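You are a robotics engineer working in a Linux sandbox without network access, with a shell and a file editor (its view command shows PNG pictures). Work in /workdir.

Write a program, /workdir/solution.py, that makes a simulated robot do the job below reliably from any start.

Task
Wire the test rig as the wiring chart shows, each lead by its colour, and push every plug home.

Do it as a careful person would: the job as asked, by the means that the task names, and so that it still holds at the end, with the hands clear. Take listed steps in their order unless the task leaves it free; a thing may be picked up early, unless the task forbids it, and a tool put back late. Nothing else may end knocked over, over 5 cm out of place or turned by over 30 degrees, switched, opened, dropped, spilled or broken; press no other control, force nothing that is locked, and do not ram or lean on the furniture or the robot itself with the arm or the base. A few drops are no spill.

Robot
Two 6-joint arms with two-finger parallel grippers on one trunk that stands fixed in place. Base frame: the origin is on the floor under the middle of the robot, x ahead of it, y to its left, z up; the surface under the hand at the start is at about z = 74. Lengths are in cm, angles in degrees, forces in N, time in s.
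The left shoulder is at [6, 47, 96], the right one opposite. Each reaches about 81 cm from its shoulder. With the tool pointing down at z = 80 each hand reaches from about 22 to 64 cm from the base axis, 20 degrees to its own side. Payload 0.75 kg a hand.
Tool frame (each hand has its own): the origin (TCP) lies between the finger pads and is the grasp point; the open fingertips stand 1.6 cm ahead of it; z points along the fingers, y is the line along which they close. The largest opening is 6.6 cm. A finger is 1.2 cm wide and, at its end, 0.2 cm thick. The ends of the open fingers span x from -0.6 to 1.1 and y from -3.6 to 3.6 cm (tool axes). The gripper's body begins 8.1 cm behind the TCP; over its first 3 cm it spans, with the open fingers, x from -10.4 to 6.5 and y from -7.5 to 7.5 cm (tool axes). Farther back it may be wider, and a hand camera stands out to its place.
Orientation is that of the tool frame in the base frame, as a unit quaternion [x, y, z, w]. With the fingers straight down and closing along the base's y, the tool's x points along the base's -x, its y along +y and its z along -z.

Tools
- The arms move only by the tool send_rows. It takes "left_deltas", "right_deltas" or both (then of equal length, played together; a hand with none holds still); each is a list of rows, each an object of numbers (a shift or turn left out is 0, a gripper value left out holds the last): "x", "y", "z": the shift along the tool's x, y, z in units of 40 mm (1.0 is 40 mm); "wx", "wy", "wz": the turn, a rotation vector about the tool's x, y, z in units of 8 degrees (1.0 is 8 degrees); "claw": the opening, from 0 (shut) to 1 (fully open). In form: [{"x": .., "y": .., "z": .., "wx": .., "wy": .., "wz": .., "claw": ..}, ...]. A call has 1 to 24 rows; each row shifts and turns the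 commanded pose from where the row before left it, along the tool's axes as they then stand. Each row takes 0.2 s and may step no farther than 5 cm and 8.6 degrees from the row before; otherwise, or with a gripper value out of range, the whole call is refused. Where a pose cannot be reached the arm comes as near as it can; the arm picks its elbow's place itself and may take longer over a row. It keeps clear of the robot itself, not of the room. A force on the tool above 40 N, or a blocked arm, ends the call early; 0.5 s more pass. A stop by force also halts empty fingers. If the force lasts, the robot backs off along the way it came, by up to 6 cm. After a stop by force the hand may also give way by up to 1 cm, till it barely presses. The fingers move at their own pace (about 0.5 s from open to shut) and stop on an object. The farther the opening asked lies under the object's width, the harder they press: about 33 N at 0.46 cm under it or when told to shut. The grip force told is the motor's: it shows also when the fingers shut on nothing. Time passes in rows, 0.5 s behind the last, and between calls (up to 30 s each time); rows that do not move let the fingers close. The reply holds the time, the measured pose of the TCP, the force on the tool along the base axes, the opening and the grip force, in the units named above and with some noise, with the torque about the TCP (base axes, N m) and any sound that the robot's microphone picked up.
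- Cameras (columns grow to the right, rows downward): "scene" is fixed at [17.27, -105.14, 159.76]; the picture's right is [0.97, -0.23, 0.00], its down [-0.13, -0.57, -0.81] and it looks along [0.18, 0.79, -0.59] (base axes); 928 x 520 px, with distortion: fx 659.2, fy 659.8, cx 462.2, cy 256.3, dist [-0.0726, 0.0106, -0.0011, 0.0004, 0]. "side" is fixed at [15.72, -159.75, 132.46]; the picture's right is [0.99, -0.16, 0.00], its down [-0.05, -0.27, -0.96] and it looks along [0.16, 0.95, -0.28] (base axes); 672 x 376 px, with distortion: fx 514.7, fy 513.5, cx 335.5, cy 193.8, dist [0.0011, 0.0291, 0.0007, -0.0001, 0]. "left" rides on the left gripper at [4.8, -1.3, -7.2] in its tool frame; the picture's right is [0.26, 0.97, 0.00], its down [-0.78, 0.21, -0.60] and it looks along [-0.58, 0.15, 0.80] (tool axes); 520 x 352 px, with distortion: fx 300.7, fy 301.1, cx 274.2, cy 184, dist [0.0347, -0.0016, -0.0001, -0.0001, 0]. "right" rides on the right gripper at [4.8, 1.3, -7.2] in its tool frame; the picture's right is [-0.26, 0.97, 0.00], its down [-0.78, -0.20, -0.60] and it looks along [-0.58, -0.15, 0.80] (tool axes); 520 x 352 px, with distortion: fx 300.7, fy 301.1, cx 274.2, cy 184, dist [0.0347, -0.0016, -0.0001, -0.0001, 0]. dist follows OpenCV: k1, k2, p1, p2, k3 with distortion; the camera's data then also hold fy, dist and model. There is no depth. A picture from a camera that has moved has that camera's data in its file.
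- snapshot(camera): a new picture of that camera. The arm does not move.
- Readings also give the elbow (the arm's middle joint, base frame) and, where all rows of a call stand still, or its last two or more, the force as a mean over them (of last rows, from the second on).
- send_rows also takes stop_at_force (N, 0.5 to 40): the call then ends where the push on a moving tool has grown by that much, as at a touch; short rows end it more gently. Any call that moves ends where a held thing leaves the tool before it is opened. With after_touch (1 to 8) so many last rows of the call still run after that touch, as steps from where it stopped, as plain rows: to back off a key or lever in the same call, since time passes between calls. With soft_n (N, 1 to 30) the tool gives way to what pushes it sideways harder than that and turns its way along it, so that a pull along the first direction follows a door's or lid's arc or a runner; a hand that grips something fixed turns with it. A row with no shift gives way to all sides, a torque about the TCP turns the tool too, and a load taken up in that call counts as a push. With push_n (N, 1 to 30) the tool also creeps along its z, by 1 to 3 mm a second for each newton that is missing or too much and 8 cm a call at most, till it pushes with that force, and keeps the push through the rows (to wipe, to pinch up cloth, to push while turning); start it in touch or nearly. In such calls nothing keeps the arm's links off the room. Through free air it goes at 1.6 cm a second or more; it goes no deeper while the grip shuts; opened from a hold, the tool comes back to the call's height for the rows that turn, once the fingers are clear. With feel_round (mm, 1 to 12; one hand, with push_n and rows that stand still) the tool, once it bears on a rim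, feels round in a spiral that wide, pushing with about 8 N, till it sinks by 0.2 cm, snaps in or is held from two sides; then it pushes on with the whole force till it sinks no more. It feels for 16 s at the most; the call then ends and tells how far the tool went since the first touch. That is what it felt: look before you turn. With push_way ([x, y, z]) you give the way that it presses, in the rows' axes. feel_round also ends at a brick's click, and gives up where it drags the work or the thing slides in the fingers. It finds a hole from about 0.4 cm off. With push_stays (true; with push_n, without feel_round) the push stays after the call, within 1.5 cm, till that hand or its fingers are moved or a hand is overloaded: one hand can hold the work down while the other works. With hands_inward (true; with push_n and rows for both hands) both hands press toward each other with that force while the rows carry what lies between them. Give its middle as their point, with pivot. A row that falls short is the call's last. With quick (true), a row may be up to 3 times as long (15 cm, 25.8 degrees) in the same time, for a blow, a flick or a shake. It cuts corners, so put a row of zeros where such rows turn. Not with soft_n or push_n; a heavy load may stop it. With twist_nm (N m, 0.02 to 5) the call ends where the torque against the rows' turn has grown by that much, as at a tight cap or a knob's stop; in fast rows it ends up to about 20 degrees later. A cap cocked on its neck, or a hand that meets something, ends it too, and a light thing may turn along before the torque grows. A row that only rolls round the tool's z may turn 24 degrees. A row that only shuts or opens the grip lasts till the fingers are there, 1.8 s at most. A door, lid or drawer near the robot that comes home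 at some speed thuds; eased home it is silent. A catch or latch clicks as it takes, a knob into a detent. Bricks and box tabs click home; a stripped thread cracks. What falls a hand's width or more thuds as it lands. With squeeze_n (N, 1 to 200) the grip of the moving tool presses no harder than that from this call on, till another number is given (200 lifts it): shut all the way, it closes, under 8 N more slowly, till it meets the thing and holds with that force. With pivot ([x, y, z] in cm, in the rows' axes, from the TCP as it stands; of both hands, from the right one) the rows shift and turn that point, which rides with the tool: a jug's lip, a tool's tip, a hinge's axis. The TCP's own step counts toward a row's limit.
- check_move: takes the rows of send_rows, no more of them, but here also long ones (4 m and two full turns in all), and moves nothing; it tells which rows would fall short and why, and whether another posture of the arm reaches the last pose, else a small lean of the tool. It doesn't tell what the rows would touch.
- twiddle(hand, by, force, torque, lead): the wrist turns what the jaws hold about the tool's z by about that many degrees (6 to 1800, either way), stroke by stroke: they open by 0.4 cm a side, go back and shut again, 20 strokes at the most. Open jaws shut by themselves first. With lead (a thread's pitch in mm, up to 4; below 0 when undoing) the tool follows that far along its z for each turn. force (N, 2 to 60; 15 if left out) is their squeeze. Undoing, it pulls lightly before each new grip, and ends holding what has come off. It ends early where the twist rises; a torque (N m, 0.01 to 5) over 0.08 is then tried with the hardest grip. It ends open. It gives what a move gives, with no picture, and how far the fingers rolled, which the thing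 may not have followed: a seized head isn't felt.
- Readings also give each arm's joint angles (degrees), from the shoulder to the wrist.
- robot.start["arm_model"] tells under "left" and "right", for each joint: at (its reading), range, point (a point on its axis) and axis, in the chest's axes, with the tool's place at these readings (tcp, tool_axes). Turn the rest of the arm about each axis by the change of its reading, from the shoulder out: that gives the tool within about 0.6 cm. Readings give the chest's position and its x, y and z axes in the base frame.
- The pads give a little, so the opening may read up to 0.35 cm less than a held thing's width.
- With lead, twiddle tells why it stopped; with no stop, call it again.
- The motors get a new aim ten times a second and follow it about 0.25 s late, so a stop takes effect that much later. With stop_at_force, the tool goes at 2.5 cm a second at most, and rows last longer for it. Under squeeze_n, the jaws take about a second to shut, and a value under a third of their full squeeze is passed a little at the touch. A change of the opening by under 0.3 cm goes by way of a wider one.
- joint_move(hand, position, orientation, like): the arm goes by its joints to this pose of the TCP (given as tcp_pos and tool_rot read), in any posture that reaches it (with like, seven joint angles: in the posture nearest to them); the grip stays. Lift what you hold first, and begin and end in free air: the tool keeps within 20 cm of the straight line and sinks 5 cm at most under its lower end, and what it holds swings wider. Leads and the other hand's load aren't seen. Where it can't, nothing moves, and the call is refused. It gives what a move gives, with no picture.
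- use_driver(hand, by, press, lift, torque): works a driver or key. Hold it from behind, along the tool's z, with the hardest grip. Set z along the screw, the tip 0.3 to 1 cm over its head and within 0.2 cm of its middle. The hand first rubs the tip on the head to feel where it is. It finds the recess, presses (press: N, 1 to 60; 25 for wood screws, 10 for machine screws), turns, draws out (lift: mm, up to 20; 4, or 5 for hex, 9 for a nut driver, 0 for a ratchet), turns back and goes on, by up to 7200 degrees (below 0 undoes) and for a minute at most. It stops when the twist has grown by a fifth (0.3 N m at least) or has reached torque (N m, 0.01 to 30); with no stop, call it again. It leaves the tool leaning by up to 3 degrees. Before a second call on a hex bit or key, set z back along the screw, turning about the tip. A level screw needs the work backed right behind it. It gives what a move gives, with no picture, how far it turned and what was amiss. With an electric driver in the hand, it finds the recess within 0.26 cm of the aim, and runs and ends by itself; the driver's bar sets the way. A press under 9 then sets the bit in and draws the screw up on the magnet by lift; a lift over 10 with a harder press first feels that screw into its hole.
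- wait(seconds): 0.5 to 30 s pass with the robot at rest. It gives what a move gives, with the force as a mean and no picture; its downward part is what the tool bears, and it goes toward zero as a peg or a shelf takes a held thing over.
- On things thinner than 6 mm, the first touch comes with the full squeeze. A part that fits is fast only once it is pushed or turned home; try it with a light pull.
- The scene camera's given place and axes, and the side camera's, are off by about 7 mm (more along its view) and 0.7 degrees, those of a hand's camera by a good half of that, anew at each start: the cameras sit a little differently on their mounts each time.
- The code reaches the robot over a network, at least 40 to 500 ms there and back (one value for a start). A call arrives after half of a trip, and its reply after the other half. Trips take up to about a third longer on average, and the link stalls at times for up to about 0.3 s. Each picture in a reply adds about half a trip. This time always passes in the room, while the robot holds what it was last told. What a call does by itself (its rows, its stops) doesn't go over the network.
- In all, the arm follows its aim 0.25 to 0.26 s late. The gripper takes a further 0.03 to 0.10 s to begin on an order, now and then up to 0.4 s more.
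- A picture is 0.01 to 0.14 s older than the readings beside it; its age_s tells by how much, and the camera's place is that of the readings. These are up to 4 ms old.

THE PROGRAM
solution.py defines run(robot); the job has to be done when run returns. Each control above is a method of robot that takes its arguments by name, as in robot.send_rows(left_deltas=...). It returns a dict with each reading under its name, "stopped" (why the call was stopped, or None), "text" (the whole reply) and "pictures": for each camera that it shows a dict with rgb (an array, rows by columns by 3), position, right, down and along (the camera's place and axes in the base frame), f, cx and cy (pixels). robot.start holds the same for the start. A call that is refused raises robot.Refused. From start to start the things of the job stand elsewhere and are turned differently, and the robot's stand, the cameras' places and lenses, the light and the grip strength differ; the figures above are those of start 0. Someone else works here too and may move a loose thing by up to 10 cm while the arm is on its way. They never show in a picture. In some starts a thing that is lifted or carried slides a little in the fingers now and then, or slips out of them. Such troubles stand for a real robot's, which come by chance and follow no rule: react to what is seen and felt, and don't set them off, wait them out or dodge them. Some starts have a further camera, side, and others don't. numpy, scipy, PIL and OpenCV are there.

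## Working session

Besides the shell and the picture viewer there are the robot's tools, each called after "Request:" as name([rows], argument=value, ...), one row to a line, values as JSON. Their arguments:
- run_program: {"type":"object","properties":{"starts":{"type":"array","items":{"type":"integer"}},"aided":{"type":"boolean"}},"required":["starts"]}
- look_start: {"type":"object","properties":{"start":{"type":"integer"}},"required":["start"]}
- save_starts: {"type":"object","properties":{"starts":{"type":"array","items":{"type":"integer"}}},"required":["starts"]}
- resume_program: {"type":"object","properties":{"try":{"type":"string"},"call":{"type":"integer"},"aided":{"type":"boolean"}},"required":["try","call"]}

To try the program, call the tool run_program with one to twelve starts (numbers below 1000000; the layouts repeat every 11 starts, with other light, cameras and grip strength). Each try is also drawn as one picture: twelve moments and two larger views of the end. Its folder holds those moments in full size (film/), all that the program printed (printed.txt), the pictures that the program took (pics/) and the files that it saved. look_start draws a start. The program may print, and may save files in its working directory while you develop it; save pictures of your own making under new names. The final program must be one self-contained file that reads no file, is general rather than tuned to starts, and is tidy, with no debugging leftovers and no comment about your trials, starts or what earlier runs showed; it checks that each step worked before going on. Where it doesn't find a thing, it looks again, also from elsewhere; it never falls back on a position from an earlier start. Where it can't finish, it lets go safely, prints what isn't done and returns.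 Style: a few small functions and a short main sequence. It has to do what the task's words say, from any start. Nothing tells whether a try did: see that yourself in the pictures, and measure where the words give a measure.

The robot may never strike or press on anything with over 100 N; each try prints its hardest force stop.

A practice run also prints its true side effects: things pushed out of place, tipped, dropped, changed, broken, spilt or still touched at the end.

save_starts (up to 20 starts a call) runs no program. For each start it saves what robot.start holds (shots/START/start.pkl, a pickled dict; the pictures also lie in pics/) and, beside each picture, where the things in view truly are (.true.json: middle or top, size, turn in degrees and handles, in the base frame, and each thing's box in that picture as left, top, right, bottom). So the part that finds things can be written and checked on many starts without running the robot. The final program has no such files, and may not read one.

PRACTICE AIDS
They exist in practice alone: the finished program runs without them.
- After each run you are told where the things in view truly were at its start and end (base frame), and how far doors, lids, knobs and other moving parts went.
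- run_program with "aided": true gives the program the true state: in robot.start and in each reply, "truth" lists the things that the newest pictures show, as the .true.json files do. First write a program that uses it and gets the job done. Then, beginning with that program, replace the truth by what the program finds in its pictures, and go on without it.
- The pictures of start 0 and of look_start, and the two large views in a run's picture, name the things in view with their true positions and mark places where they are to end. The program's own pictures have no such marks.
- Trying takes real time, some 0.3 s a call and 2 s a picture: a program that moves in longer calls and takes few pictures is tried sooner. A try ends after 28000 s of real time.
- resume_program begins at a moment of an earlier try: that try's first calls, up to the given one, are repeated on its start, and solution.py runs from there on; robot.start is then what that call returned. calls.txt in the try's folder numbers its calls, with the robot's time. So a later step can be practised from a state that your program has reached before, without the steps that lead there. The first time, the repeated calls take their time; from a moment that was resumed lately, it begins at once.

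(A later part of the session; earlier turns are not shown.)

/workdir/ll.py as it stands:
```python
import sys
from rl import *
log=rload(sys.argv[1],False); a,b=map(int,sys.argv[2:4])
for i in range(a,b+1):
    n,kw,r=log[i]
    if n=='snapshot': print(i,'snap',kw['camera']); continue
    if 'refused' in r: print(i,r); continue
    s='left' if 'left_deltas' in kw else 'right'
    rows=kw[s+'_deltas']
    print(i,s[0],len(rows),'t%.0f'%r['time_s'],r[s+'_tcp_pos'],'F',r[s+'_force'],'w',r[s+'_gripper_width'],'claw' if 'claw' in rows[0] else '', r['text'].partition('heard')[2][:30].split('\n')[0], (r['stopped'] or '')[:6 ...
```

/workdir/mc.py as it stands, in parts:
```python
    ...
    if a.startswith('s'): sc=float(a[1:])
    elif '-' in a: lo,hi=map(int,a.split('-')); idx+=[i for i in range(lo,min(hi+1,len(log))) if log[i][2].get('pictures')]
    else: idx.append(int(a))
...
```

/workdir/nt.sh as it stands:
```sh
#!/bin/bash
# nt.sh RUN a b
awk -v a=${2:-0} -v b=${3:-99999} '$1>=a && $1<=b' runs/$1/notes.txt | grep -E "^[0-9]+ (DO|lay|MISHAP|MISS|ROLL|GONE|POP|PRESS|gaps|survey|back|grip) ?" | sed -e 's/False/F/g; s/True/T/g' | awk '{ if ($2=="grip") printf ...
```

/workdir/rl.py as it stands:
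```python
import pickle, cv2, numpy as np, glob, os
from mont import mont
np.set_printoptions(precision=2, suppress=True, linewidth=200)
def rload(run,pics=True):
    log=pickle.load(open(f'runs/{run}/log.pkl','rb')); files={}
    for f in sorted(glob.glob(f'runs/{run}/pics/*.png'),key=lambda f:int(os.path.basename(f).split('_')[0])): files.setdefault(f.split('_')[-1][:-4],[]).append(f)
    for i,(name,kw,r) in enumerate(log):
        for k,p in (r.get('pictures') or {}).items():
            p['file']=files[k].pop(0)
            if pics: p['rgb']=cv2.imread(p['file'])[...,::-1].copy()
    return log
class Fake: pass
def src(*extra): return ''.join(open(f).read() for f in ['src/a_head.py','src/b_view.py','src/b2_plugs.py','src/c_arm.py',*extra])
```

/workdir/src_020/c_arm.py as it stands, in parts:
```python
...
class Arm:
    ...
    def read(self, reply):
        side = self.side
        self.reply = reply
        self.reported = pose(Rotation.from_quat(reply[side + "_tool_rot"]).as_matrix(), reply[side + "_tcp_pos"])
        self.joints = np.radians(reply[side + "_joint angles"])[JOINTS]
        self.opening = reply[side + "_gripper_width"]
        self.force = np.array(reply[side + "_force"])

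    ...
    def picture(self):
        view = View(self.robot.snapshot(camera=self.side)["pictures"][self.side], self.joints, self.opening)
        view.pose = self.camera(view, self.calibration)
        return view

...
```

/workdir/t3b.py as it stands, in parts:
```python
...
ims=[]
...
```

```bash
cd /workdir && cat /tmp/r1.log; (python replay.py 020_start10 020_start6 020_start8 020_start5 > /tmp/r1.log 2>&1 &) ; for s in 4 5 6 8; do echo == $s; ./nt.sh 020_start$s 0 1000 | grep -v -E "gaps|survey" | cut -c1-110; done
```

```text
== 4

44 DO right (-0.40 16 F) T T 0.00 yellow [ -6.52 -22.35   0.61] -34.11 -0.61 g1.05
71 DO right (-0.40 16 F) T T 0.00 yellow [ -4.98 -19.94   0.6 ] 7.74 0.01 g1.10
97 DO left (-0.40 16 F) T T 0.00 red [-10.17  38.32   0.64] -27.53 0.94 g1.19
122 DO left (-0.40 12 F) T T 0.00 red [-12.93  32.54   0.65] -21.40 0.14 g1.19
129 lay [-5.2   9.35] -0.12 [-12.   5.] -80.00
138 DO left (-0.40 16 F) T T 0.40 red [-11.99   5.27   0.64] -79.65 0.10 g1.16
163 DO left (-0.40 16 F) T T 0.00 orange [-15.24   9.51   0.66] -38.69 0.08 g1.20
186 DO left (-0.40 16 F) T T 1.32 orange [-10.61  15.19   0.66] -28.21 -0.07 g1.15 back
194 lay [-5.6  40.02] 0.19 [-6.  45.5] 0.00
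203 DO left (-0.40 16 F) T T 0.49 orange [-5.4  46.02  0.67] 40.52 -1.07 g1.17
228 DO left (-0.40 16 F) T T 0.00 purple [-3.66 -2.93  0.58] -14.12 -0.49 g1.68
253 DO right (-0.40 16 F) T T 0.00 purple [-5.   -8.91  0.57] -11.72 -0.24 g1.71
266 MISS (0 0) [ 0.    0.1  -0.09] 6 [ 0.04 -0.22  0.  ] 8 [ 0.07 -0.09 -0.03]
286 DO right (-9.30 2 F) T F 2.96 white [-13.3   -9.83   0.57] 17.33 0.42 g0.27 back
293 lay [-18.72 -11.66] 13.95 [-19.5  -2.5] 40.00
309 DO left (-0.40 16 F) T T 0.00 blue [-7.08 20.99  0.69] -1.22 -0.31 g1.45
333 DO left (-0.80 16 F) F F 3.80 blue [-4.13 29.88  0.69] -5.16 1.08 g1.50
338 lay [-3.81 29.78] -4.87 [-9. 26.] 60.00
347 DO left (-0.40 16 F) F F 3.13 blue [-5.62 28.83  0.69] 33.41 -0.90 g1.51 back
353 lay [-8.47 27.13] 33.42 [-10.5  23. ] 80.00
360 DO left (-3.30 2 F) T F 2.60 blue [-6.54 27.84  0.7 ] 65.54 -0.08 g0.18 back
366 lay [-8.29 23.91] 65.16 [-10.5  21.5] 20.00
375 DO left (-0.40 16 F) T T 0.40 blue [-6.27 23.59  0.68] 30.37 -1.50 g1.49
400 DO right (-0.40 16 F) T T 2.46 green [ -2.19 -44.14   0.68] 9.10 -0.26 g1.51
407 lay [ -5.98 -24.49] 0.13 [ -9. -25.] -20.00
416 DO right (-0.40 16 F) T T 0.40 green [ -8.14 -24.54   0.68] 30.59 -1.00 g1.47
471 DO left (0.10 16 F) T T 0.30 white [-17.94  -6.86   0.56] 3.96 0.55 g1.68 back
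479 lay [-6.84 -1.12] -1.65 [-12.  -1.] -80.00
494 DO left (-0.40 16 F) T T 0.40 white [-10.77  -1.78   0.88] -58.24 -0.30 g1.68
529 DO left (-0.40 16 F) T T 0.00 white [-11.12 -14.97   0.87] -46.20 3.52
534 MISHAP stopped in row 1 (left hand): the force on the tool passed its limit at 40 N (the readings are from
550 DO left (-0.40 31 F) T T 1.50 white [ -8.39 -17.29   0.62] -46.42 -1.31 g1.65
582 DO right (-0.40 16 F) T T 0.00 green [-14.98 -11.98   0.69] -93.19 1.16 g1.29
587 lay [-14.84 -11.63] -93.36 [-16.5 -14.5] -60.00
588 ROLL 1.29
596 DO right (-0.40 16 F) T T 0.40 green [-15.74 -14.77   0.74] -84.12 -1.56 g1.49
639 PRESS CONTROLLER socket 4 0.16 1.68
== 5

38 DO right (-0.40 16 F) T T 0.00 yellow [-12.2  -23.97   0.63] -26.57 -1.07 g1.08
65 DO right (-0.40 16 F) T T 0.00 yellow [ -8.23 -17.99   0.61] 35.87 -0.20 g1.10
72 lay [ -5.45 -28.45] 0.13 [-12.  -23.5] 60.00
81 DO right (-0.40 16 F) T T 0.40 yellow [-11.97 -23.87   0.6 ] 58.49 0.19 g1.10
105 DO left (-0.40 12 F) T T 0.00 red [-10.18  38.     0.66] 5.55 0.02 g1.19
128 DO left (-0.40 16 F) T T 0.00 red [-10.76  41.16   0.64] 74.31 -0.15 g1.21
151 DO left (0.10 16 F) T T 0.99 orange [-10.97   9.11   0.68] -39.94 -2.39 g1.18 back
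159 lay [-5.68 40.02] 0.50 [-13.5  47. ] 80.00
168 DO left (-0.40 16 F) T T 0.40 orange [-13.55  46.76   0.66] 75.82 -0.72 g1.21
191 DO left (-0.80 16 F) T T 0.48 orange [-14.22   7.86   0.66] -75.87 -0.58 g1.19 back
217 DO left (-0.40 21 F) T T 0.00 white [-7.87 -7.08  0.57] -13.42 0.04 g1.71
245 DO left (-0.40 21 F) T T 0.00 white [-10.61 -10.55   0.59] -60.57 1.27 g1.69
271 DO right (-0.80 34 F) F F 1.95 purple [-3.75 -1.59  0.59] -7.04 -2.00 g1.71
276 lay [-3.7  -1.49] -7.10 [-6.  -2.5] 0.00
285 DO right (0.10 16 F) T T 1.41 purple [-5.99 -2.76  0.6 ] -12.42 -1.42 g1.66
308 DO left (-8.80 2 F) T F 2.93 purple [-2.68  4.15  0.6 ] 33.20 0.03 g0.25 back
314 lay [-7.4   0.83] 33.20 [-9.  -8.5] -20.00
324 DO right (-0.40 16 F) T T 0.00 purple [-5.18 -7.43  0.57] 8.02 -0.64 g1.68
337 MISS (0 0) [-0.01 -0.03  0.21] 6 [ 0.08 -0.05 -0.21] 8 [ 0.1   0.07 -0.28]
358 DO left (0.10 34 T) F F 2.12 blue [-4.35 16.91  0.7 ] -174.38 1.00 g1.49 back
364 lay [-3.03 16.14] -176.65 [-9. 23.] -80.00
371 POP
377 GONE CAMERA socket 1
391 PRESS CONTROLLER socket 3 0.34 1.72
407 DO left (-0.40 16 F) T T 0.00 white [-5.72 24.61  0.6 ] 48.59 4.78 g1.71
432 DO left (-0.40 16 F) T T 0.40 blue [-9.23 22.55  0.7 ] 52.32 -1.08 g1.49
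456 DO left (-0.40 26 F) F F 2.90 blue [-3.81  9.86  0.7 ] -8.71 -0.75 g1.52
461 lay [-3.56  9.73] -8.38 [-9.  8.] -40.00
470 DO left (-0.40 16 F) T T 0.40 blue [-9.27  8.26  0.7 ] -41.55 -0.78 g1.51
497 DO right (-0.40 16 F) T T 0.00 green [ -8.65 -43.17   0.68] -10.15 -0.39 g1.49
539 DO right (-4.80 2 F) T F 2.69 green [ -6.45 -36.25   0.7 ] -23.62 -0.01 g0.28 back
546 lay [-11.6  -34.09] -17.57 [ -7.5 -32.5] 20.00
555 DO right (-0.40 16 F) T T 0.40 green [ -6.34 -34.01   0.7 ] -7.53 -1.46 g1.30
560 lay [ -6.3  -33.98] -7.03 [ -9.  -32.5] 20.00
561 ROLL 1.29
567 DO right (-11.30 2 F) T F 3.08 green [ -7.31 -32.67   0.7 ] -17.17 0.01 g0.24 back
573 lay [-13.57 -31.85] -44.20 [-10.5 -20.5] 0.00
592 DO right (-3.30 2 F) T F 2.60 green [-10.14 -27.23   0.7 ] -39.93 -0.01 g0.02
597 MISHAP the fingers shut on nothing
605 DO right (-0.80 16 F) T T 3.10 green [ -8.95 -28.02   0.68] -63.42 -0.54 g1.50 back
== 6

35 DO left (-0.40 16 F) T T 0.00 orange [-12.79  15.72   0.66] 14.44 -0.33 g1.19
58 DO left (-0.40 16 F) T T 0.00 orange [-10.77  10.79   0.64] -60.29 0.74 g1.19
82 DO right (-0.40 16 F) T T 0.00 yellow [-14.12 -26.9    0.6 ] 4.11 -0.14 g1.08 back
109 DO right (-0.40 16 F) T T 0.00 yellow [-13.4  -19.2    0.61] 43.41 0.05 g1.07
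122 MISS (0 0) [-0.02  0.01  0.05] 6 [0.01 0.05 0.08] 8 [0.03 0.07 0.08]
144 DO left (-0.40 21 F) T T 0.00 white [ -8.1  -10.05   0.55] -25.77 1.33 g1.67
174 DO right (-0.40 16 F) T F 0.80 white [-10.89 -14.74   1.18] -71.77 33.87 g1.68
180 lay [-10.86 -14.2 ] -71.14 [-13.5 -11.5] -20.00
190 DO left (-0.40 16 F) T T 0.40 white [-13.7  -12.13   0.89] -71.30 0.79 g1.70
203 MISS (0 0) [ 0.05 -0.22  0.11] 6 [-0.1  -0.03  0.05] 8 [ 0.13 -0.08  0.13]
222 DO right (-0.40 31 F) T T 0.00 green [ -3.2  -24.02   0.68] 25.90 -1.63 g1.49
245 DO right (-11.80 2 F) T F 4.00 green [ -2.85 -30.66   0.7 ] 15.29 -0.08 g0.37 back
252 lay [ -6.25 -37.21] -36.85 [ -6. -16.] 40.00
253 MISHAP stopped in row 14 (right hand): the arm was blocked; the commanded pose is now the measured one
262 DO right (-0.40 31 F) T T 0.89 green [ -3.29 -33.56   0.68] -15.64 2.05 g1.47 back
288 DO left (-0.40 34 F) T F 0.80 purple [-5.24 -2.52  0.58] -27.45 -1.65 g1.69
293 lay [-5.3  -2.52] -27.40 [-9.  -2.5] 20.00
302 DO left (-0.40 16 F) T F 1.47 purple [-8.23 -2.87  0.57] -16.46 -0.77 g1.67
307 lay [-8.24 -2.75] -16.36 [-12.  -4.] 40.00
317 DO right (-0.40 21 F) T T 0.89 purple [-10.87  -3.83   0.58] 5.17 -1.28 g1.69 back
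341 DO left (-6.30 2 F) T F 2.78 purple [-2.33  2.21  0.6 ] 26.31 -0.05 g0.25 back
347 lay [-7.7   0.14] 23.13 [-15.   -8.5] -60.00
356 DO left (-0.40 31 F) T T 0.00 purple [-9.2  -6.18  0.58] -17.94 -0.00 g1.68
371 MISS (0 0) [ 0.06  0.27 -0.29] 6 [ 0.26 -0.08  0.29] 8 [ 0.28 -0.31  0.15] 10 [ 0.28 -0.32  0.14] 13 [ 0.2
391 DO left (-0.40 16 F) T T 0.00 blue [-8.21 25.92  0.68] 11.55 -0.08 g1.48
418 DO left (-0.40 16 F) T T 0.00 blue [-6.96 19.84  0.68] 9.63 -0.36 g1.49
442 DO left (-0.40 16 F) T T 0.00 red [-8.42 43.67  0.65] -23.46 0.13 g1.19
467 DO left (-0.40 16 F) T T 6.18 red [-9.42 37.07  0.65] 12.83 0.35 g1.19 back
488 POP
490 GONE SUPPLY socket 2
507 PRESS DRIVE socket 2 0.65 1.11
519 PRESS STOP socket 1 0.22 1.09
532 DO left (-0.40 12 F) T T 0.30 red [-5.91 29.14  4.16] 124.47 -13.58 g1.18 back
541 lay [-5.74 35.24] -0.27 [-9.  39.5] 60.00
550 DO left (-0.40 16 F) T T 0.40 red [-9.33 39.15  0.64] 74.83 0.35 g1.16
== 8

39 DO left (-0.40 16 F) T T 0.00 orange [-4.1  17.94  0.68] -10.96 -1.59 g1.22
63 DO left (-0.40 16 F) T T 0.00 orange [-4.88 12.49  0.65] -53.54 0.72 g1.20
89 DO left (-0.40 16 F) T T 0.00 white [-6.27 -7.58  0.56] -24.56 0.80 g1.68
118 DO left (-0.40 16 F) T T 0.00 white [ -9.49 -12.73   0.57] -43.30 0.85 g1.68
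147 DO right (-0.40 16 F) T T 0.00 green [-10.89 -35.71   0.68] 9.42 -0.81 g1.47
171 DO right (-0.40 16 F) T T 0.00 green [ -9.45 -40.19   0.7 ] -68.78 -0.80 g1.48
196 DO right (-0.40 16 F) T T 0.00 yellow [ -4.42 -28.81   0.64] 15.93 -1.79 g1.07
222 DO right (-0.40 16 F) T T 1.06 yellow [ -6.01 -22.81   0.6 ] 16.25 -0.13 g1.08
247 DO left (-0.40 16 F) T T 0.00 purple [-5.63  4.82  0.58] 6.32 0.18 g1.67
254 lay [-5.75 -4.05] -0.08 [-9. -4.] 40.00
264 DO right (-0.40 26 F) T T 0.40 purple [-7.02 -4.04  0.58] -10.78 0.69 g1.70
277 MISS (0 0) [-0.06 -0.21 -0.27] 6 [0.1  0.31 0.13] 8 [0.12 0.33 0.08]
284 MISS (0 0.15) [-0.12  0.18 -0.08] 6 [ 0.08  0.26 -0.02] 8 [ 0.12  0.3  -0.09]
307 DO left (-0.40 16 F) T T 0.00 blue [-2.81 33.65  0.7 ] -13.26 -0.52 g1.51
334 DO left (-0.40 26 F) F F 1.51 blue [-4.14 27.39  0.71] -0.06 -1.38
338 MISHAP stopped in row 4 (left hand): the force on the tool passed its limit at 40 N (the readings are from
348 DO left (-0.40 35 F) T T 1.56 blue [-4.06 27.33  0.71] 6.05 0.10
352 MISHAP a finger came down on something
356 POP
380 PRESS SCANNER socket 1 0.91 0.01
389 PRESS DRIVE socket 1 0.23 1.50
404 DO left (-3.30 2 F) T F 2.60 orange [-2.79 29.22  3.  ] -12.23 -24.68 g0.18 back
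410 lay [-7.02 29.66] -6.64 [-13.5  20. ] -60.00
423 DO left (-0.40 16 F) T T 0.78 orange [-13.73  19.88   0.65] -84.55 0.41 g1.20
446 DO left (-9.30 2 F) T F 2.96 blue [-3.69 26.72  0.7 ] 15.26 -0.07 g0.23 back
452 lay [-9.18 25.04] -2.87 [-13.5  14. ] -60.00
465 DO left (-0.40 16 F) T T 1.20 blue [-11.33  15.72   0.69] -40.97 -0.76 g1.51
493 DO left (-0.40 16 F) T T 0.00 red [-10.27  42.59   0.65] -28.51 0.84 g1.16 back
523 DO left (-12.30 2 F) T F 3.14 red [-8.33 32.71  0.65] -0.70 0.04 g0.29 back
529 lay [-14.57  32.43] -18.70 [-13.5  47. ] 60.00
544 DO left (-8.30 2 F) T F 2.90 red [-10.56  31.7    0.65] -62.48 0.12 g0.26 back
550 lay [-12.88  37.17] -44.08 [-13.5  41. ] 0.00
557 POP
559 GONE SUPPLY socket 2
583 DO left (0.10 16 F) T T 0.30 red [-8.18 37.12  0.66] -15.08 0.71 g1.21 back
613 DO left (0.10 16 F) T T 1.00 red [-13.8   35.23   1.14] 97.21 -3.75 g1.60 back
619 lay [-12.92  31.62] 97.27 [-16.5  38. ] 20.00
620 ROLL 1.60
628 DO left (-0.40 16 F) T T 0.40 red [-16.87  37.63   0.65] 67.49 0.20 g1.18
673 DO left (-0.80 26 F) F F 2.92 purple [-4.35  0.41  0.56] 21.72 1.54 g1.70
679 lay [-4.2   0.15] 21.52 [-7.5  2. ] 20.00
688 DO left (-0.40 16 F) T T 0.40 purple [-8.21  3.32  0.6 ] 57.55 -0.86 g1.68
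```

```bash
cd /workdir && ./nt.sh 020_start7 0 800 | grep -v -E "gaps" | cut -c1-120
```

```text
44 survey or(-12,16,32) or(-10,11,32) re(-2,41,-19) re(-4,35,-16) bl(-3,23,5) bl(-4,29,7) wh(-10,-14,18) wh(-12,-8,17)? 
49 DO left (-0.40 16 F) T T 0.00 red [-2.18 41.43  0.66] -19.48 -0.97 g1.17
72 DO left (-0.40 26 T) T F 0.80 red [-5.81 35.35  2.06] -178.46 -24.30 g0.13
77 lay [-6.09 35.33] -178.47 [-6.  42.5] 80.00
78 MISHAP stopped in row 21 (left hand): the force on the tool passed its limit at 65 N (the readings are from after the
82 POP
84 GONE SUPPLY socket 2
88 survey or(-12,16,31) or(-10,11,32) re(-3,41,13) re(-10,17,-24)? bl(-3,23,4) bl(-4,25,-8) wh(-10,-14,18) pu(-3,4,0) pu
95 DO right (-0.40 16 F) T T 0.00 yellow [ -9.31 -25.17   0.65] -19.00 -2.12 g1.09
120 DO right (-0.40 16 F) T T 0.00 yellow [ -5.71 -19.73   0.63] -32.90 -0.73 g1.09
149 survey or(-12,16,31) or(-10,11,32) re(-8,26,4) re(-3,35,-11) bl(-3,23,4) bl(-4,25,-1) wh(-12,-8,15) wh(-10,-15,28) p
153 DO left (-0.40 16 F) T T 0.00 orange [-11.95  16.18   0.67] 30.27 -1.18 g1.18
180 DO left (-0.40 16 F) T T 0.00 orange [-4.67 10.62  0.66] -39.26 -0.40 g1.18
198 MISS (0 0) [-0.   -0.   -0.03] 6 [ 0.27  0.02 -0.05] 8 [ 0.39  0.01 -0.08] 10 [ 0.53  0.02 -0.08] 13 [ 0.65  0.03 -0
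210 MISS (0 0.15) [ 0.03 -0.09 -0.  ] 6 [0.33 0.02 0.3 ] 8 [0.52 0.03 0.29] 10 [0.6  0.05 0.3 ] 13 [0.64 0.05 0.28] 17 [
230 survey re(-4,26,-1) re(-7,17,-45)? bl(-3,23,5) bl(-4,25,-4) wh(-10,-15,28) wh(-12,-8,30) pu(-11,8,-69) pu(-3,-2,-3) 
238 DO left (-0.40 16 F) T T 0.00 white [-12.22  -8.51   0.88] 27.99 0.30 g1.70
251 MISS (0 0) [-0.28 -0.17 -0.05] 6 [-0.16 -0.23 -0.  ] 8 [-0.14 -0.25  0.  ]
258 MISS (0 0.15) [-0.11 -0.11  0.  ] 6 [-0.07 -0.17  0.21] 8 [-0.03 -0.17  0.2 ]
267 MISS (-0.20 0) [-0.11 -0.12 -0.03] 6 [-0.13 -0.37 -0.04] 8 [-0.12 -0.39 -0.06]
274 MISS (0.20 0) [-0.16 -0.04 -0.13] 6 [-0.08 -0.17  0.13] 8 [-0.07 -0.18  0.13]
283 MISS (0 -0.20) [-0.21 -0.14 -0.01] 6 [-0.11 -0.17 -0.23] 8 [-0.09 -0.23 -0.27]
290 MISS (0 0.35) [-0.19 -0.09 -0.05] 6 [-0.11 -0.31  0.29] 8 [-0.1  -0.34  0.29]
299 MISS (-0.35 0.10) [-0.17 -0.12  0.03] 6 [-0.08 -0.44  0.14] 8 [-0.1  -0.57  0.09]
306 MISS (0.35 0.10) [-0.14 -0.12 -0.02] 6 [-0.09  0.14  0.07] 8 [-0.02  0.03  0.  ]
307 lay [-4.95  0.74] -0.14 [-6.  2.] -20.00
318 survey re(-9,25,88) re(-4,26,-1) bl(-3,23,5) bl(-4,25,-4) wh(-5,3,31) pu(-7,11,-67) pu(-13,9,-66) gr(-2,-43,6)? gr(-
322 DO left (-0.80 16 F) T F 1.40 purple [-12.71   9.04   0.59] -68.63 -1.30 g1.72 back
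328 lay [-13.84  12.14] -68.51 [-13.5  -8.5] -40.00
337 DO left (-0.40 16 F) T T 0.40 white [-5.38  2.55  0.58] 30.15 -0.04 g1.70
350 MISS (0 0) [-0.29 -0.17  0.04] 6 [-0.18 -0.24 -0.16] 8 [ 0.   -0.03 -0.24]
357 MISS (0 0.15) [-0.34 -0.27 -0.  ] 6 [-0.3  -0.4  -0.03] 8 [ 0.02  0.05 -0.19]
366 MISS (-0.20 0) [-0.3  -0.28 -0.05] 6 [-0.28 -0.62 -0.19] 8 [-0.04 -0.33 -0.25]
373 MISS (0.20 0) [-0.44 -0.36 -0.1 ] 6 [-0.06  0.31 -0.24] 8 [-0.05  0.27 -0.24]
382 MISS (0 -0.20) [-0.48 -0.39 -0.07] 6 [-0.36 -0.55 -0.42] 8 [-0.15 -0.28 -0.53]
388 MISHAP stopped in row 7 (left hand): the force on the tool passed its limit at 40 N (the readings are from after the
394 DO left (-3.30 10 F) T F 2.60 purple [-1.7  14.02  0.6 ] -39.79 0.08 g0.54 back
400 lay [-5.01 16.72] -39.50 [-6.  15.5] -20.00
411 survey re(-10,24,70) re(-2,-2,173)? bl(-3,23,10) bl(-4,24,3) wh(-2,0,29) pu(-7,15,-39) gr(-2,-43,6)? gr(-3,-37,8)? m
415 DO left (-0.40 16 F) T T 0.29 purple [-6.71 14.64  0.6 ] -39.58 -1.04 g1.68 back
423 lay [-5.42 -3.78] 0.06 [-13.5   0.5] 80.00
440 DO left (-8.30 2 F) T F 2.90 red [-3.88 -7.01  0.65] -47.77 -0.01 g0.15 back
446 lay [-8.61 -2.99] -24.02 [-6.   9.5] 40.00
455 DO left (-5.80 2 F) T F 2.75 red [-10.63  22.57   1.7 ] 77.14 25.54 g0.28 back
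461 lay [-11.8   16.98] 70.82 [-7.5 15.5] 60.00
470 DO left (-0.40 16 F) T T 0.70 red [-7.35 16.14  0.66] 74.08 -0.65 g1.23 back
478 lay [-5.59 35.53] -0.10 [-13.5  38. ] 80.00
489 DO left (-0.40 16 F) T T 0.00 blue [-3.35 24.43  0.68] 2.94 -0.25 g1.49 back
508 MISS (0 0) [-0.04 -0.05  0.01] 6 [0.34 0.13 0.06] 8 [ 0.72 -0.02 -0.06] 10 [ 0.99 -0.01 -0.09] 13 [ 1.12 -0.03 -0.12
515 MISS (0 0.15) [ 0.   -0.05 -0.02] 6 [ 0.09 -0.01  0.17] 8 [ 0.1  -0.07  0.02]
524 MISS (-0.20 0) [-0.01  0.07  0.01] 6 [ 0.01 -0.32 -0.08] 8 [ 0.05 -0.36 -0.18]
531 MISS (0.20 0) [ 0.06 -0.08 -0.  ] 6 [ 0.05  0.17 -0.04] 8 [ 0.09  0.12 -0.16]
551 DO left (-0.40 16 F) T T 0.00 blue [-3.74 18.7   0.71] 8.86 -2.24 g1.48
569 MISS (0 0) [-0.14 -0.01 -0.05] 6 [ 0.36 -0.01 -0.01] 8 [ 0.74 -0.03 -0.02] 10 [ 0.9  -0.05 -0.  ] 13 [ 0.93 -0.07 -0
581 MISS (0 0.15) [-0.05 -0.19  0.04] 6 [0.36 0.06 0.16] 8 [0.73 0.03 0.15] 10 [ 0.79 -0.03  0.15] 13 [ 0.83 -0.03  0.15
595 MISS (-0.20 0) [-0.02 -0.06  0.06] 6 [0.34 0.09 0.11] 8 [ 0.65 -0.07  0.07] 10 [ 0.86 -0.03  0.08] 13 [ 0.93 -0.07  
607 MISS (0.20 0) [ 0.06 -0.    0.  ] 6 [0.22 0.25 0.06] 8 [ 0.57 -0.    0.08] 10 [0.83 0.03 0.07] 13 [ 0.97 -0.05  0.03
608 MISHAP stopped in row 6 (left hand): the force on the tool passed its limit at 40 N (the readings are from after the
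616 DO left (-0.40 16 F) T T 1.20 blue [-2.71  3.67  0.71] -19.55 -0.68 g1.51
634 MISS (0 0) [-0.09  0.04 -0.  ] 6 [0.37 0.02 0.08] 8 [ 0.76 -0.05  0.09] 10 [ 0.91 -0.08  0.07] 13 [ 1.   -0.11  0.08
641 MISS (0 0.15) [-0.07 -0.05 -0.06] 6 [-0.14 -0.43  0.25] 8 [-0.13 -0.43  0.18]
655 MISS (-0.20 0) [-0.12 -0.11 -0.01] 6 [ 0.47 -0.1   0.19] 8 [ 0.77 -0.12  0.13] 10 [ 0.85 -0.11  0.14] 13 [ 0.91 -0.1
656 MISHAP stopped in row 6 (left hand): the force on the tool passed its limit at 40 N (the readings are from after the
664 survey re(-12,38,73) wh(-2,0,29) bl(-1,4,2)? pu(-14,6,-6) pu(-17,3,-67) gr(-2,-43,6)? gr(-3,-37,8)? missing 4
668 DO left (-0.40 16 F) T T 2.40 blue [-2.35  4.54  3.4 ] -3.66 -0.50 g1.51
688 POP
699 DO right (-0.40 16 F) T T 0.00 green [ -2.05 -43.22   0.7 ] 8.09 -1.04 g1.49
733 DO left (-0.40 16 F) T F 2.20 purple [-20.72   4.69   0.57] -75.87 0.71 g1.72
738 lay [-20.85   4.76] -75.87 [-19.5  -4. ] -20.00
749 survey re(-8,-3,0)? re(-2,-2,106)? wh(-3,0,30) pu(-11,6,-18) pu(-21,-1,-63) missing 3
751 DO right (-14.30 2 F) T F 3.26 red [-11.23  -4.7    0.65] 11.30 -0.04
757 MISHAP stopped in row 1 (right hand): the force on the tool passed its limit at 40 N (the readings are from after th
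765 survey re(-1,-6,-4)? wh(-2,0,27) pu(-11,6,-19) gr(-3,-37,-24)? missing 6
772 DO left (-0.40 21 F) T T 1.60 white [-2.51  0.28  0.58] 29.16 -0.91 g1.72
798 DO left (-0.80 16 F) T T 2.49 purple [-12.39   6.62   0.63] -1.55 -1.77
```

```bash
cd /workdir && python - <<'E'
import re,glob
for s in range(11):
    L=open(f'runs/020_start{s}/notes.txt').read().split('\n')
    last=None;hold=None;n=0
    for l in L:
        t=l.split(' ',2)
        if len(t)<3 or not t[0].isdigit() or int(t[0])>760: continue
        if t[1]=='DO': last=t[2].replace('False','F').replace('True','T'); hold=None; held=None;miss=False
        if t[1]=='held': held=t[2]
        if t[1]=='hold': hold=t[2]
        if t[1]=='MISS': miss=True
        if t[1]=='lay' and hold and not miss: print(s,t[0],re.sub(r'\[.*\]','',last)[:60],'| q',held,hold)
E
```

```text
1 122 right (-0.40 16 F) T T 0.00 yellow  38.09 -0.83 | q 0.82 [-0.16 -7.64  1.48] [ 0.03 -0.03  0.03] 1.08
1 315 right (-0.40 26 F) T T 0.80 purple  53.72 -1.83 | q 0.88 [ 0.04 -4.25 -0.59] [-0.06 -0.03  0.15] 1.71
1 380 right (0.10 26 F) T T 3.50 purple  45.50 5.95 | q 0.75 [-0.18 -4.71  0.08] [-0.3  -0.04 -0.  ] 1.67
2 65 left (-0.40 16 F) T T 0.00 orange  -63.20 0.29 | q 0.77 [  0.13 -10.08  -1.07] [0.01 0.04 0.05] 1.21
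2 263 right (-0.40 16 F) T T 0.67 yellow  31.25 0.24 | q 0.79 [-0.2  -9.62  0.88] [-0.12 -0.03 -0.12] 1.07
2 732 left (-0.40 31 F) T T 2.40 white  27.63 -0.39 | q 0.91 [ 0.2  -3.15 -1.15] [-0.1   0.01  0.15] 1.68
3 317 left (-0.40 16 F) T T 0.00 purple  -19.78 -1.03 | q 0.69 [  0.25 -10.    -0.62] [ 0.07  0.01 -0.16] 1.70
4 129 left (-0.40 12 F) T T 0.00 red  -21.40 0.14 | q 0.68 [ 0.25 -9.55 -1.5 ] [ 0.03  0.03 -0.05] 1.19
4 194 left (-0.40 16 F) T T 1.32 orange  -28.21 -0.07 | q 0.80 [ 0.21 -8.92 -1.2 ] [ 0.07  0.02 -0.13] 1.15
4 407 right (-0.40 16 F) T T 2.46 green  9.10 -0.26 | q 0.60 [-0.49 -5.87  1.55] [-0.02 -0.05 -0.13] 1.51
4 479 left (0.10 16 F) T T 0.30 white  3.96 0.55 | q 0.69 [ 0.33 -3.74 -1.04] [-0.15  0.01  0.19] 1.68
5 72 right (-0.40 16 F) T T 0.00 yellow  35.87 -0.20 | q 0.78 [ -0.45 -12.11   0.76] [-0.11 -0.03 -0.06] 1.10
5 159 left (0.10 16 F) T T 0.99 orange  -39.94 -2.39 | q 0.80 [-0.23 -0.2  -0.11] [-0.4   0.03  0.29] 1.17
6 541 left (-0.40 12 F) T T 0.30 red  124.47 -13.58 | q 0.57 [ 0.15 23.26 -0.15] [-0.28 -0.02 -0.34] 1.18
7 423 left (-0.40 16 F) T T 0.29 purple  -39.58 -1.04 | q 0.52 [ 0.18 -4.21 -0.06] [ 0.16  0.   -0.03] 1.68
7 478 left (-0.40 16 F) T T 0.70 red  74.08 -0.65 | q 0.73 [  0.28 -12.05  -1.05] [-0.01  0.02  0.02] 1.23
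8 254 left (-0.40 16 F) T T 0.00 purple  6.32 0.18 | q 0.70 [ 0.16 -1.5  -0.02] [-0.1   0.   -0.05] 1.67
9 234 left (-0.40 31 F) T T 0.00 white  -59.26 -1.64 | q 0.91 [ 0.2  -4.13 -0.26] [0.13 0.02 0.32] 1.69
9 474 right (-0.40 26 F) T T 0.00 purple  -3.18 -1.40 | q 0.84 [ 0.07 -2.49 -0.03] [-0.1  -0.01  0.02] 1.69
9 490 right (-0.40 26 F) T T 0.40 purple  49.45 -1.33 | q 0.82 [ 0.01 -2.08 -0.61] [-0.06 -0.01 -0.01] 1.67
10 113 left (0.50 21 F) T T 0.79 orange  -22.14 -0.43 | q 0.87 [ 0.05 -1.96 -0.11] [-0.13  0.01  0.02] 1.20
10 346 right (-0.40 16 F) T T 0.00 yellow  88.92 -0.94 | q 0.75 [-0.13 -5.89  1.72] [-0.09 -0.05 -0.05] 1.10
10 673 left (-0.40 16 F) T T 0.00 orange  12.00 -16.43 | q 0.64 [ 0.06 13.86 -0.37] [ 0.09 -0.01 -0.05] 1.20
```

```bash
cd /workdir && python - <<'E'
import re,glob
import numpy as np
rows=[]
for s in range(11):
    L=open(f'runs/020_start{s}/notes.txt').read().split('\n')
    for l in L:
        t=l.split(' ',2)
        if len(t)<3 or not t[0].isdigit() or int(t[0])>760: continue
        if t[1]=='held': held=float(t[2])
        if t[1]=='hold': h=[float(x) for x in re.findall(r'-?\d+\.?\d*',t[2])]
        if t[1] in('IN','MISS'):
            v=[float(x) for x in re.findall(r'-?\d+\.?\d*',t[2])]
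            steps=np.array(v[5:]).reshape(-1,4)
            rows.append((s,int(t[0]),t[1],v[:2],held,h,steps))
for s in range(11):
    r=[x for x in rows if x[0]==s]
    print(s,' '.join('%s%d'%('+' if x[2]=='IN' else 'x',x[6][-1,0]) for x in r))
E
```

```text
0 +8 +10 +10 x8 +8 +8 +8 +8 x8 +13 +8 +10 +10 +10 +10 +10
1 +8 +8 +13 +10 +8 +8 +8 +10 +10 +10 +10 +8 +10 x21
2 +8 +6 +6 +8 +13 +8 +8 +8 x8 x8 +8 +10 +10 +10 +8 +10 x8
3 +8 +10 +8 +6 +10 +10 +8 x17 +13 +13 +10 +13 +10 +8 +8
4 +13 +13 +13 +13 +8 +8 +10 x8 +13 +10 +10 +10 +8 +8 +10
5 +13 +8 +8 +8 +8 +8 +10 +13 +10 x8 +10 +8 +10 +17 +10 +13
6 +8 +8 +10 x8 +21 +17 x8 +10 +13 +10 +10 x13 +17 +21 +10 +13 +10 +8
7 +8 +8 +10 +21 x21 x21 +17 x8 x8 x8 x8 x8 x8 x8 x8 x8 x8 x8 x8 x8 x21 x8 x8 x8 +10 x21 x21 x21 x21 x21 x8 x21 +10 +8
8 +10 +10 +13 +17 +10 +13 +10 +8 x8 x8 +10 +8 +8 +17 +21 +21 +10 +17
9 +13 +8 +13 +10 +8 +10 +8 +10 +10 +10 +8 x8 +10 +10 +10
10 +10 +6 +6 +10 +10 +8 +10 +13 x8 +17 +8 x8 +6 +8
```

```bash
cd /workdir && awk '($1>=180 && $1<=310) || ($1>=489 && $1<=690)' runs/020_start7/notes.txt | grep -E " (MISS|IN|hold|reg|grip|seat|DO) " | cut -c1-230
```

```text
180 DO left (-0.40 16 False) True True 0.00 orange [-4.67 10.62  0.66] -39.26 -0.40
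185 grip 1.18 1.30 [-4.6  3.1  2.8]
187 reg 1 1.10 28 0.54 [ 0.01  0.   -0.01]
187 reg 8 1.10 34 0.63 [-0.03  0.16 -0.43]
187 hold [-0.23  1.67 -0.25] [ 0.06  0.03 -0.2 ] 1.18
198 MISS (0 0) [-0.   -0.   -0.03] 6 [ 0.27  0.02 -0.05] 8 [ 0.39  0.01 -0.08] 10 [ 0.53  0.02 -0.08] 13 [ 0.65  0.03 -0.08] 17 [ 0.67  0.01 -0.08] 21 [ 0.71  0.02 -0.07]
210 MISS (0 0.15) [ 0.03 -0.09 -0.  ] 6 [0.33 0.02 0.3 ] 8 [0.52 0.03 0.29] 10 [0.6  0.05 0.3 ] 13 [0.64 0.05 0.28] 17 [0.67 0.03 0.24] 21 [0.71 0.03 0.23]
213 hold [-0.21  5.03  0.13] [-0.11  0.01 -0.01] 1.17
224 IN (-0.20 0) [-0.03 -0.04 -0.01] 6 [ 0.22 -0.02  0.04] 8 [ 0.26 -0.06 -0.01] 10 [ 0.27 -0.04 -0.01] 13 [0.57 0.04 0.04] 17 [0.79 0.01 0.04]
228 seat SCANNER socket 1 34 0.85 0.99 [-0.01 -0.04  0.08] -1.51 15.17
228 seat SUPPLY socket 1 36 0.82 0.99 [-0.01  0.    0.06] 1.47 16.97
238 DO left (-0.40 16 False) True True 0.00 white [-12.22  -8.51   0.88] 27.99 0.30
243 grip 1.70 1.80 [ 0.9 -4.2  4.4]
245 reg 1 1.20 33 0.54 [0.01 0.   0.  ]
245 hold [-0.06  0.53  0.69] [ 0.11 -0.03 -0.17] 1.70
251 MISS (0 0) [-0.28 -0.17 -0.05] 6 [-0.16 -0.23 -0.  ] 8 [-0.14 -0.25  0.  ]
258 MISS (0 0.15) [-0.11 -0.11  0.  ] 6 [-0.07 -0.17  0.21] 8 [-0.03 -0.17  0.2 ]
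261 reg 1 1.10 38 0.58 [ 0.    0.01 -0.02]
261 hold [-0.12 -0.48  0.02] [ 0.05 -0.   -0.05] 1.71
267 MISS (-0.20 0) [-0.11 -0.12 -0.03] 6 [-0.13 -0.37 -0.04] 8 [-0.12 -0.39 -0.06]
274 MISS (0.20 0) [-0.16 -0.04 -0.13] 6 [-0.08 -0.17  0.13] 8 [-0.07 -0.18  0.13]
277 hold [-0.11 -1.04  0.09] [ 0.05 -0.   -0.01] 1.70
283 MISS (0 -0.20) [-0.21 -0.14 -0.01] 6 [-0.11 -0.17 -0.23] 8 [-0.09 -0.23 -0.27]
290 MISS (0 0.35) [-0.19 -0.09 -0.05] 6 [-0.11 -0.31  0.29] 8 [-0.1  -0.34  0.29]
293 reg 1 1.10 35 0.57 [ 0.01  0.01 -0.01]
293 hold [-0.17  0.42 -0.25] [-0.01  0.   -0.04] 1.70
299 MISS (-0.35 0.10) [-0.17 -0.12  0.03] 6 [-0.08 -0.44  0.14] 8 [-0.1  -0.57  0.09]
306 MISS (0.35 0.10) [-0.14 -0.12 -0.02] 6 [-0.09  0.14  0.07] 8 [-0.02  0.03  0.  ]
489 DO left (-0.40 16 False) True True 0.00 blue [-3.35 24.43  0.68] 2.94 -0.25
494 grip 1.49 1.60 [-0.1  0.4  3.7]
497 reg 1 1.10 23 0.48 [0.01 0.01 0.  ]
497 reg 8 1.10 27 0.55 [ 0.7  -0.15 -0.22]
497 hold [ 0.12 -1.38 -1.13] [ 0.24  0.02 -0.16] 1.49
508 MISS (0 0) [-0.04 -0.05  0.01] 6 [0.34 0.13 0.06] 8 [ 0.72 -0.02 -0.06] 10 [ 0.99 -0.01 -0.09] 13 [ 1.12 -0.03 -0.12] 17 [ 1.17 -0.05 -0.11] 21 [ 1.21 -0.02 -0.09]
515 MISS (0 0.15) [ 0.   -0.05 -0.02] 6 [ 0.09 -0.01  0.17] 8 [ 0.1  -0.07  0.02]
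518 reg 1 1.00 26 0.57 [ 0.01 -0.01 -0.  ]
518 reg 8 1.00 34 0.71 [-0.24 -0.36 -0.44]
518 hold [ 0.1   4.49 -0.46] [-0.02 -0.07 -0.36] 1.48
524 MISS (-0.20 0) [-0.01  0.07  0.01] 6 [ 0.01 -0.32 -0.08] 8 [ 0.05 -0.36 -0.18]
531 MISS (0.20 0) [ 0.06 -0.08 -0.  ] 6 [ 0.05  0.17 -0.04] 8 [ 0.09  0.12 -0.16]
534 hold [ 0.19 -0.74 -0.2 ] [ 0.03 -0.01 -0.02] 1.48
543 IN (0 -0.20) [0.05 0.08 0.05] 6 [ 0.3  -0.12 -0.09] 8 [ 0.76 -0.13 -0.1 ] 10 [ 1.08 -0.14 -0.09]
547 seat SCANNER socket 2 43 0.98 0.99 [ 0.   -0.07  0.01] 1.21 15.60
547 seat SCANNER socket 1 35 0.83 0.99 [ 0.02 -0.1   0.08] -0.74 16.33
551 DO left (-0.40 16 False) True True 0.00 blue [-3.74 18.7   0.71] 8.86 -2.24
556 grip 1.48 1.60 [-4.6  4.1  2.9]
558 reg 1 1.10 21 0.49 [ 0. -0. -0.]
558 reg 8 1.10 29 0.67 [ 0.12  0.25 -0.01]
558 hold [ 0.01 -2.82 -0.28] [ 0.25 -0.01 -0.3 ] 1.48
569 MISS (0 0) [-0.14 -0.01 -0.05] 6 [ 0.36 -0.01 -0.01] 8 [ 0.74 -0.03 -0.02] 10 [ 0.9  -0.05 -0.  ] 13 [ 0.93 -0.07 -0.02] 17 [ 0.96 -0.09 -0.03] 21 [ 0.97 -0.11 -0.03]
581 MISS (0 0.15) [-0.05 -0.19  0.04] 6 [0.36 0.06 0.16] 8 [0.73 0.03 0.15] 10 [ 0.79 -0.03  0.15] 13 [ 0.83 -0.03  0.15] 17 [ 0.89 -0.05  0.14] 21 [ 0.95 -0.05  0.15]
584 hold [-0.01  1.85 -1.51] [ 0.09  0.03 -0.21] 1.49
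595 MISS (-0.20 0) [-0.02 -0.06  0.06] 6 [0.34 0.09 0.11] 8 [ 0.65 -0.07  0.07] 10 [ 0.86 -0.03  0.08] 13 [ 0.93 -0.07  0.07] 17 [ 0.99 -0.08  0.04] 21 [ 1.05 -0.08  0.04]
607 MISS (0.20 0) [ 0.06 -0.    0.  ] 6 [0.22 0.25 0.06] 8 [ 0.57 -0.    0.08] 10 [0.83 0.03 0.07] 13 [ 0.97 -0.05  0.03] 17 [ 1.01 -0.08  0.02] 21 [ 1.07 -0.06  0.05]
616 DO left (-0.40 16 False) True True 1.20 blue [-2.71  3.67  0.71] -19.55 -0.68
621 grip 1.51 1.60 [-7.3  7.4  2.9]
623 hold [ 0.35  0.4  -1.05] [-0.1  -0.02 -0.07] 1.50
634 MISS (0 0) [-0.09  0.04 -0.  ] 6 [0.37 0.02 0.08] 8 [ 0.76 -0.05  0.09] 10 [ 0.91 -0.08  0.07] 13 [ 1.   -0.11  0.08] 17 [ 1.   -0.14  0.08] 21 [ 1.02 -0.16  0.07]
641 MISS (0 0.15) [-0.07 -0.05 -0.06] 6 [-0.14 -0.43  0.25] 8 [-0.13 -0.43  0.18]
644 hold [0.14 0.2  0.06] [ 0.29  0.01 -0.29] 1.51
655 MISS (-0.20 0) [-0.12 -0.11 -0.01] 6 [ 0.47 -0.1   0.19] 8 [ 0.77 -0.12  0.13] 10 [ 0.85 -0.11  0.14] 13 [ 0.91 -0.12  0.14] 17 [ 0.96 -0.13  0.14] 21 [ 1.02 -0.13  0.13]
668 DO left (-0.40 16 False) True True 2.40 blue [-2.35  4.54  3.4 ] -3.66 -0.50
673 grip 1.51 1.60 [ 0.5 -1.6  3.5]
675 reg 1 1.10 38 0.54 [-0.    0.01 -0.  ]
675 hold [ 0.08  2.43 -0.2 ] [ 0.1  -0.04 -0.22] 1.47
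684 IN (0 0) [-0.    0.07  0.07] 6 [ 0.32 -0.04  0.08] 8 [ 0.75 -0.08  0.08] 10 [ 0.89 -0.1   0.07]
688 seat CONTROLLER socket 2 33 0.73 0.99 [ 0.01 -0.02  0.02] -0.02 15.33
690 seat SUPPLY socket 1 34 0.77 0.99 [-0.   -0.07  0.05] -0.26 19.45
```

```bash
cd /workdir && python ll.py 020_start7 184 222; python - <<'E'
from rl import *
for s in range(11):
    log=rload(f'020_start{s}',False)
    g=[r[k+'_grip_force'] for n,kw,r in log[1:200] if n=='send_rows' and 'refused' not in r for k in('left','right')]
    print(s,np.percentile(g,[90,99]))
E
```

```text
184 l 3 t309 [45.2, 17.16, 75.77] F [-4.9, 3.9, 2.3] w 2.37   
185 l 1 t310 [45.34, 17.06, 75.81] F [-4.6, 3.1, 2.8] w 1.18 claw  
186 l 10 t313 [44.5, 34.67, 81.18] F [-4.7, 2.4, 1.8] w 1.18   
187 snap left
188 l 3 t315 [45.82, 34.02, 79.17] F [-5.3, 2.4, 2.0] w 1.18   
189 l 2 t317 [46.55, 34.36, 79.06] F [-5.2, 1.6, 2.4] w 1.18   
190 l 1 t318 [46.78, 34.49, 78.93] F [-7.0, 2.0, 1.7] w 1.18   
191 l 1 t319 [47.29, 34.61, 78.8] F [-7.0, 1.7, 1.9] w 1.18   
192 l 4 t321 [47.82, 34.6, 78.64] F [-13.3, 4.4, 2.1] w 1.18   
193 l 3 t322 [47.95, 34.63, 78.64] F [-17.8, 4.6, 6.2] w 1.18   
194 l 1 t323 [48.09, 34.63, 78.64] F [-21.8, 5.4, 4.7] w 1.18   
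195 l 1 t324 [48.22, 34.64, 78.65] F [-23.8, 3.2, 6.5] w 1.17   
196 l 1 t325 [48.24, 34.64, 78.65] F [-26.8, 4.6, 5.4] w 1.18   
197 l 1 t326 [48.27, 34.65, 78.65] F [-30.8, 5.5, 3.3] w 1.18   
198 l 1 t327 [48.4, 34.64, 78.62] F [-29.1, 4.9, 1.8] w 1.18   
199 l 6 t330 [45.23, 34.57, 78.85] F [7.0, -3.3, -3.5] w 1.17   
200 l 2 t331 [45.84, 34.09, 79.22] F [-5.2, 3.0, 0.5] w 1.17   
201 l 2 t332 [46.44, 34.45, 79.27] F [-5.7, 2.2, 2.2] w 1.17   
202 l 1 t333 [46.86, 34.46, 79.06] F [-6.4, 2.3, 2.3] w 1.17   
203 l 1 t334 [47.32, 34.52, 78.98] F [-7.3, 2.4, 1.4] w 1.17   
204 l 4 t336 [47.86, 34.62, 78.97] F [-11.3, 2.7, 5.1] w 1.17   
205 l 3 t337 [48.06, 34.65, 78.99] F [-22.6, 4.2, 9.7] w 1.17   
206 l 1 t338 [48.16, 34.67, 79.03] F [-27.7, 6.5, 12.0] w 1.17   
207 l 1 t340 [48.21, 34.68, 79.02] F [-27.2, 4.1, 12.9] w 1.17   
208 l 1 t341 [48.23, 34.68, 78.97] F [-29.3, 4.8, 11.4] w 1.18   
209 l 1 t342 [48.27, 34.68, 78.96] F [-33.4, 4.5, 10.1] w 1.17   
210 l 1 t343 [48.29, 34.67, 78.98] F [-35.7, 4.3, 9.4] w 1.18   
211 l 6 t345 [45.31, 34.69, 79.04] F [7.5, -2.8, -2.9] w 1.17   
212 l 1 t346 [44.66, 34.53, 81.16] F [6.2, -1.5, -4.6] w 1.17   
213 snap left
214 l 3 t348 [45.69, 33.98, 79.1] F [2.0, -0.8, 3.6] w 1.17   
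215 l 2 t350 [46.55, 33.96, 79.08] F [-5.8, 1.2, 3.0] w 1.17   
216 l 1 t351 [47.01, 34.08, 78.95] F [-6.6, 1.8, 1.4] w 1.17   
217 l 1 t352 [47.29, 34.24, 78.8] F [-5.8, 2.4, 2.5] w 1.17   
218 l 4 t353 [47.81, 34.42, 78.71] F [-11.7, 2.9, 3.9] w 1.17   
219 l 3 t355 [47.85, 34.39, 78.69] F [-22.9, 4.9, 10.3] w 1.17   
220 l 1 t356 [47.87, 34.4, 78.69] F [-26.6, 5.8, 12.1] w 1.17   
221 l 1 t357 [48.17, 34.48, 78.73] F [-22.7, 3.0, 8.8] w 1.18   
222 l 2 t358 [48.38, 34.47, 78.73] F [-27.6, 5.2, 6.4] w 1.17   
0 [33.1  33.49]
1 [28.  28.5]
2 [33.   33.49]
3 [33.   33.49]
4 [33.03 33.4 ]
5 [25.   25.49]
6 [33.1 33.4]
7 [33.   33.41]
8 [33.  33.5]
9 [33.  33.5]
10 [21.9 22.5]
```

```bash
cd /workdir && cat /tmp/r1.log; cat mc.py; cat vl.py | head -40; cat > mx.py <<'E'
"""python mx.py cols scale RUN:idx ... -> v/a.png ; idx = the last snapshot at or before that call"""
import sys
from rl import *
cols=int(sys.argv[1]); sc=float(sys.argv[2]); ims=[]; logs={}
for a in sys.argv[3:]:
    run,ii=a.split(':')
    if run not in logs: logs[run]=rload(run,False)
    log=logs[run]
    for i in map(int,ii.split(',')):
        while log[i][0]!='snapshot': i-=1
        p=list(log[i][2]['pictures'].values())[0]
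        im=cv2.imread(p['file']); im=cv2.resize(im,None,fx=sc,fy=sc,interpolation=cv2.INTER_AREA)
        cv2.putText(im,f'{run[-2:].lstrip("t")}:{i}',(4,16),0,0.55,(0,255,255),2); ims.append(im)
h,w=ims[0].shape[:2]; ims=[cv2.resize(i,(w,h)) for i in ims]
while len(ims)%cols: ims.append(0*ims[0])
cv2.imwrite('v/a.png',np.vstack([np.hstack(ims[i:i+cols]) for i in range(0,len(ims),cols)]))
E
python mx.py 4 0.75 020_start2:626,628,637,649 020_start10:63,65,77,80 020_start6:465,467,476,488 020_start7:70,72,82,84
```

```text
import sys,cv2
from rl import *
run=sys.argv[1]; log=rload(run,False); ims=[]
sc=1.0
idx=[]
for a in sys.argv[2:]:
    if a.startswith('s'): sc=float(a[1:])
    elif '-' in a: lo,hi=map(int,a.split('-')); idx+=[i for i in range(lo,min(hi+1,len(log))) if log[i][2].get('pictures')]
    else: idx.append(int(a))
for i in idx:
    while not log[i][2].get('pictures'): i-=1
    for k,p in log[i][2]['pictures'].items():
        im=cv2.imread(p['file'])
        if k in('left','right'): im=im[::-1,::-1].copy()
        cv2.putText(im,f'{i} {k}',(5,18),0,.6,(0,255,255),2); ims.append(im)
mont(ims,'v/a.png',min(len(ims),int(1600/sc/ims[0].shape[1])),sc)
from rl import *
def note(*a,**k): pass
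exec(src())
KIND=dict(orange='dc',red='dc',blue='net',white='usb',purple='usb',green='net',yellow='jack')
_c={}
def views(run):
    if run not in _c: _c[run]=pickle.load(open(f'runs/{run}/views.pkl','rb'))
    return _c[run]
def hull(kind): return np.r_[body_corners(kind), [(-BODY / 2 - RELIEF, y, z) for y in (-0.3, 0.3) for z in (-0.3, 0.3)]]
def getview(run,i,hide=True):
    V=views(run); i=max(k for k in V if k<=i); d=V[i]
    pic=dict(d['lens']); pic['rgb']=cv2.imread(d['file'])[...,::-1].copy()
    v=View(pic,d['joints'],d['opening']); v.pose=d['pose']; v.index=i; v.tic=d['tic']; v.side=d['side']
    w=v.without(d['tic'],finger_solids(v.opening)); v.maps=w.maps=colour_maps(w)
    v.done=w.done=[s for s in SOCKETS if s.name in d['done']]
    if not hide: return v
    return w.without(np.linalg.inv(v.pose),[carry(seated(s),hull(s.kind)) for s in w.done])
def draw(v,plugs=(),lines=(),text='',z=1):
    im=cv2.resize(v.picture['rgb'][...,::-1],None,fx=z,fy=z,interpolation=cv2.INTER_CUBIC); tx=[]
    for p in plugs:
        f=np.linalg.solve(v.pose,p.pose); px=(v.pixels(f,plug_outline(f,p.kind).points)+.5)*z
        for x,y in px: cv2.circle(im,(int(x),int(y)),1 if z>1 else 0,(0,255,0) if p.colour!='green' else (255,0,255),-1)
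        tx.append((px.mean(0),'%.2f'%p.quality))
    for L in lines:
        for x,y in (v.project(L)+.5)*z: cv2.circle(im,(int(x),int(y)),2,(255,255,0),-1)
    im=im[::-1,::-1].copy(); H,W=im.shape[:2]
    for (x,y),t in tx: cv2.putText(im,t,(int(W-x+12),int(H-y-14)),0,.45,(0,255,255),1)
    cv2.putText(im,f'{v.index} {text}',(5,18),0,.6,(0,255,255),2); return im
```

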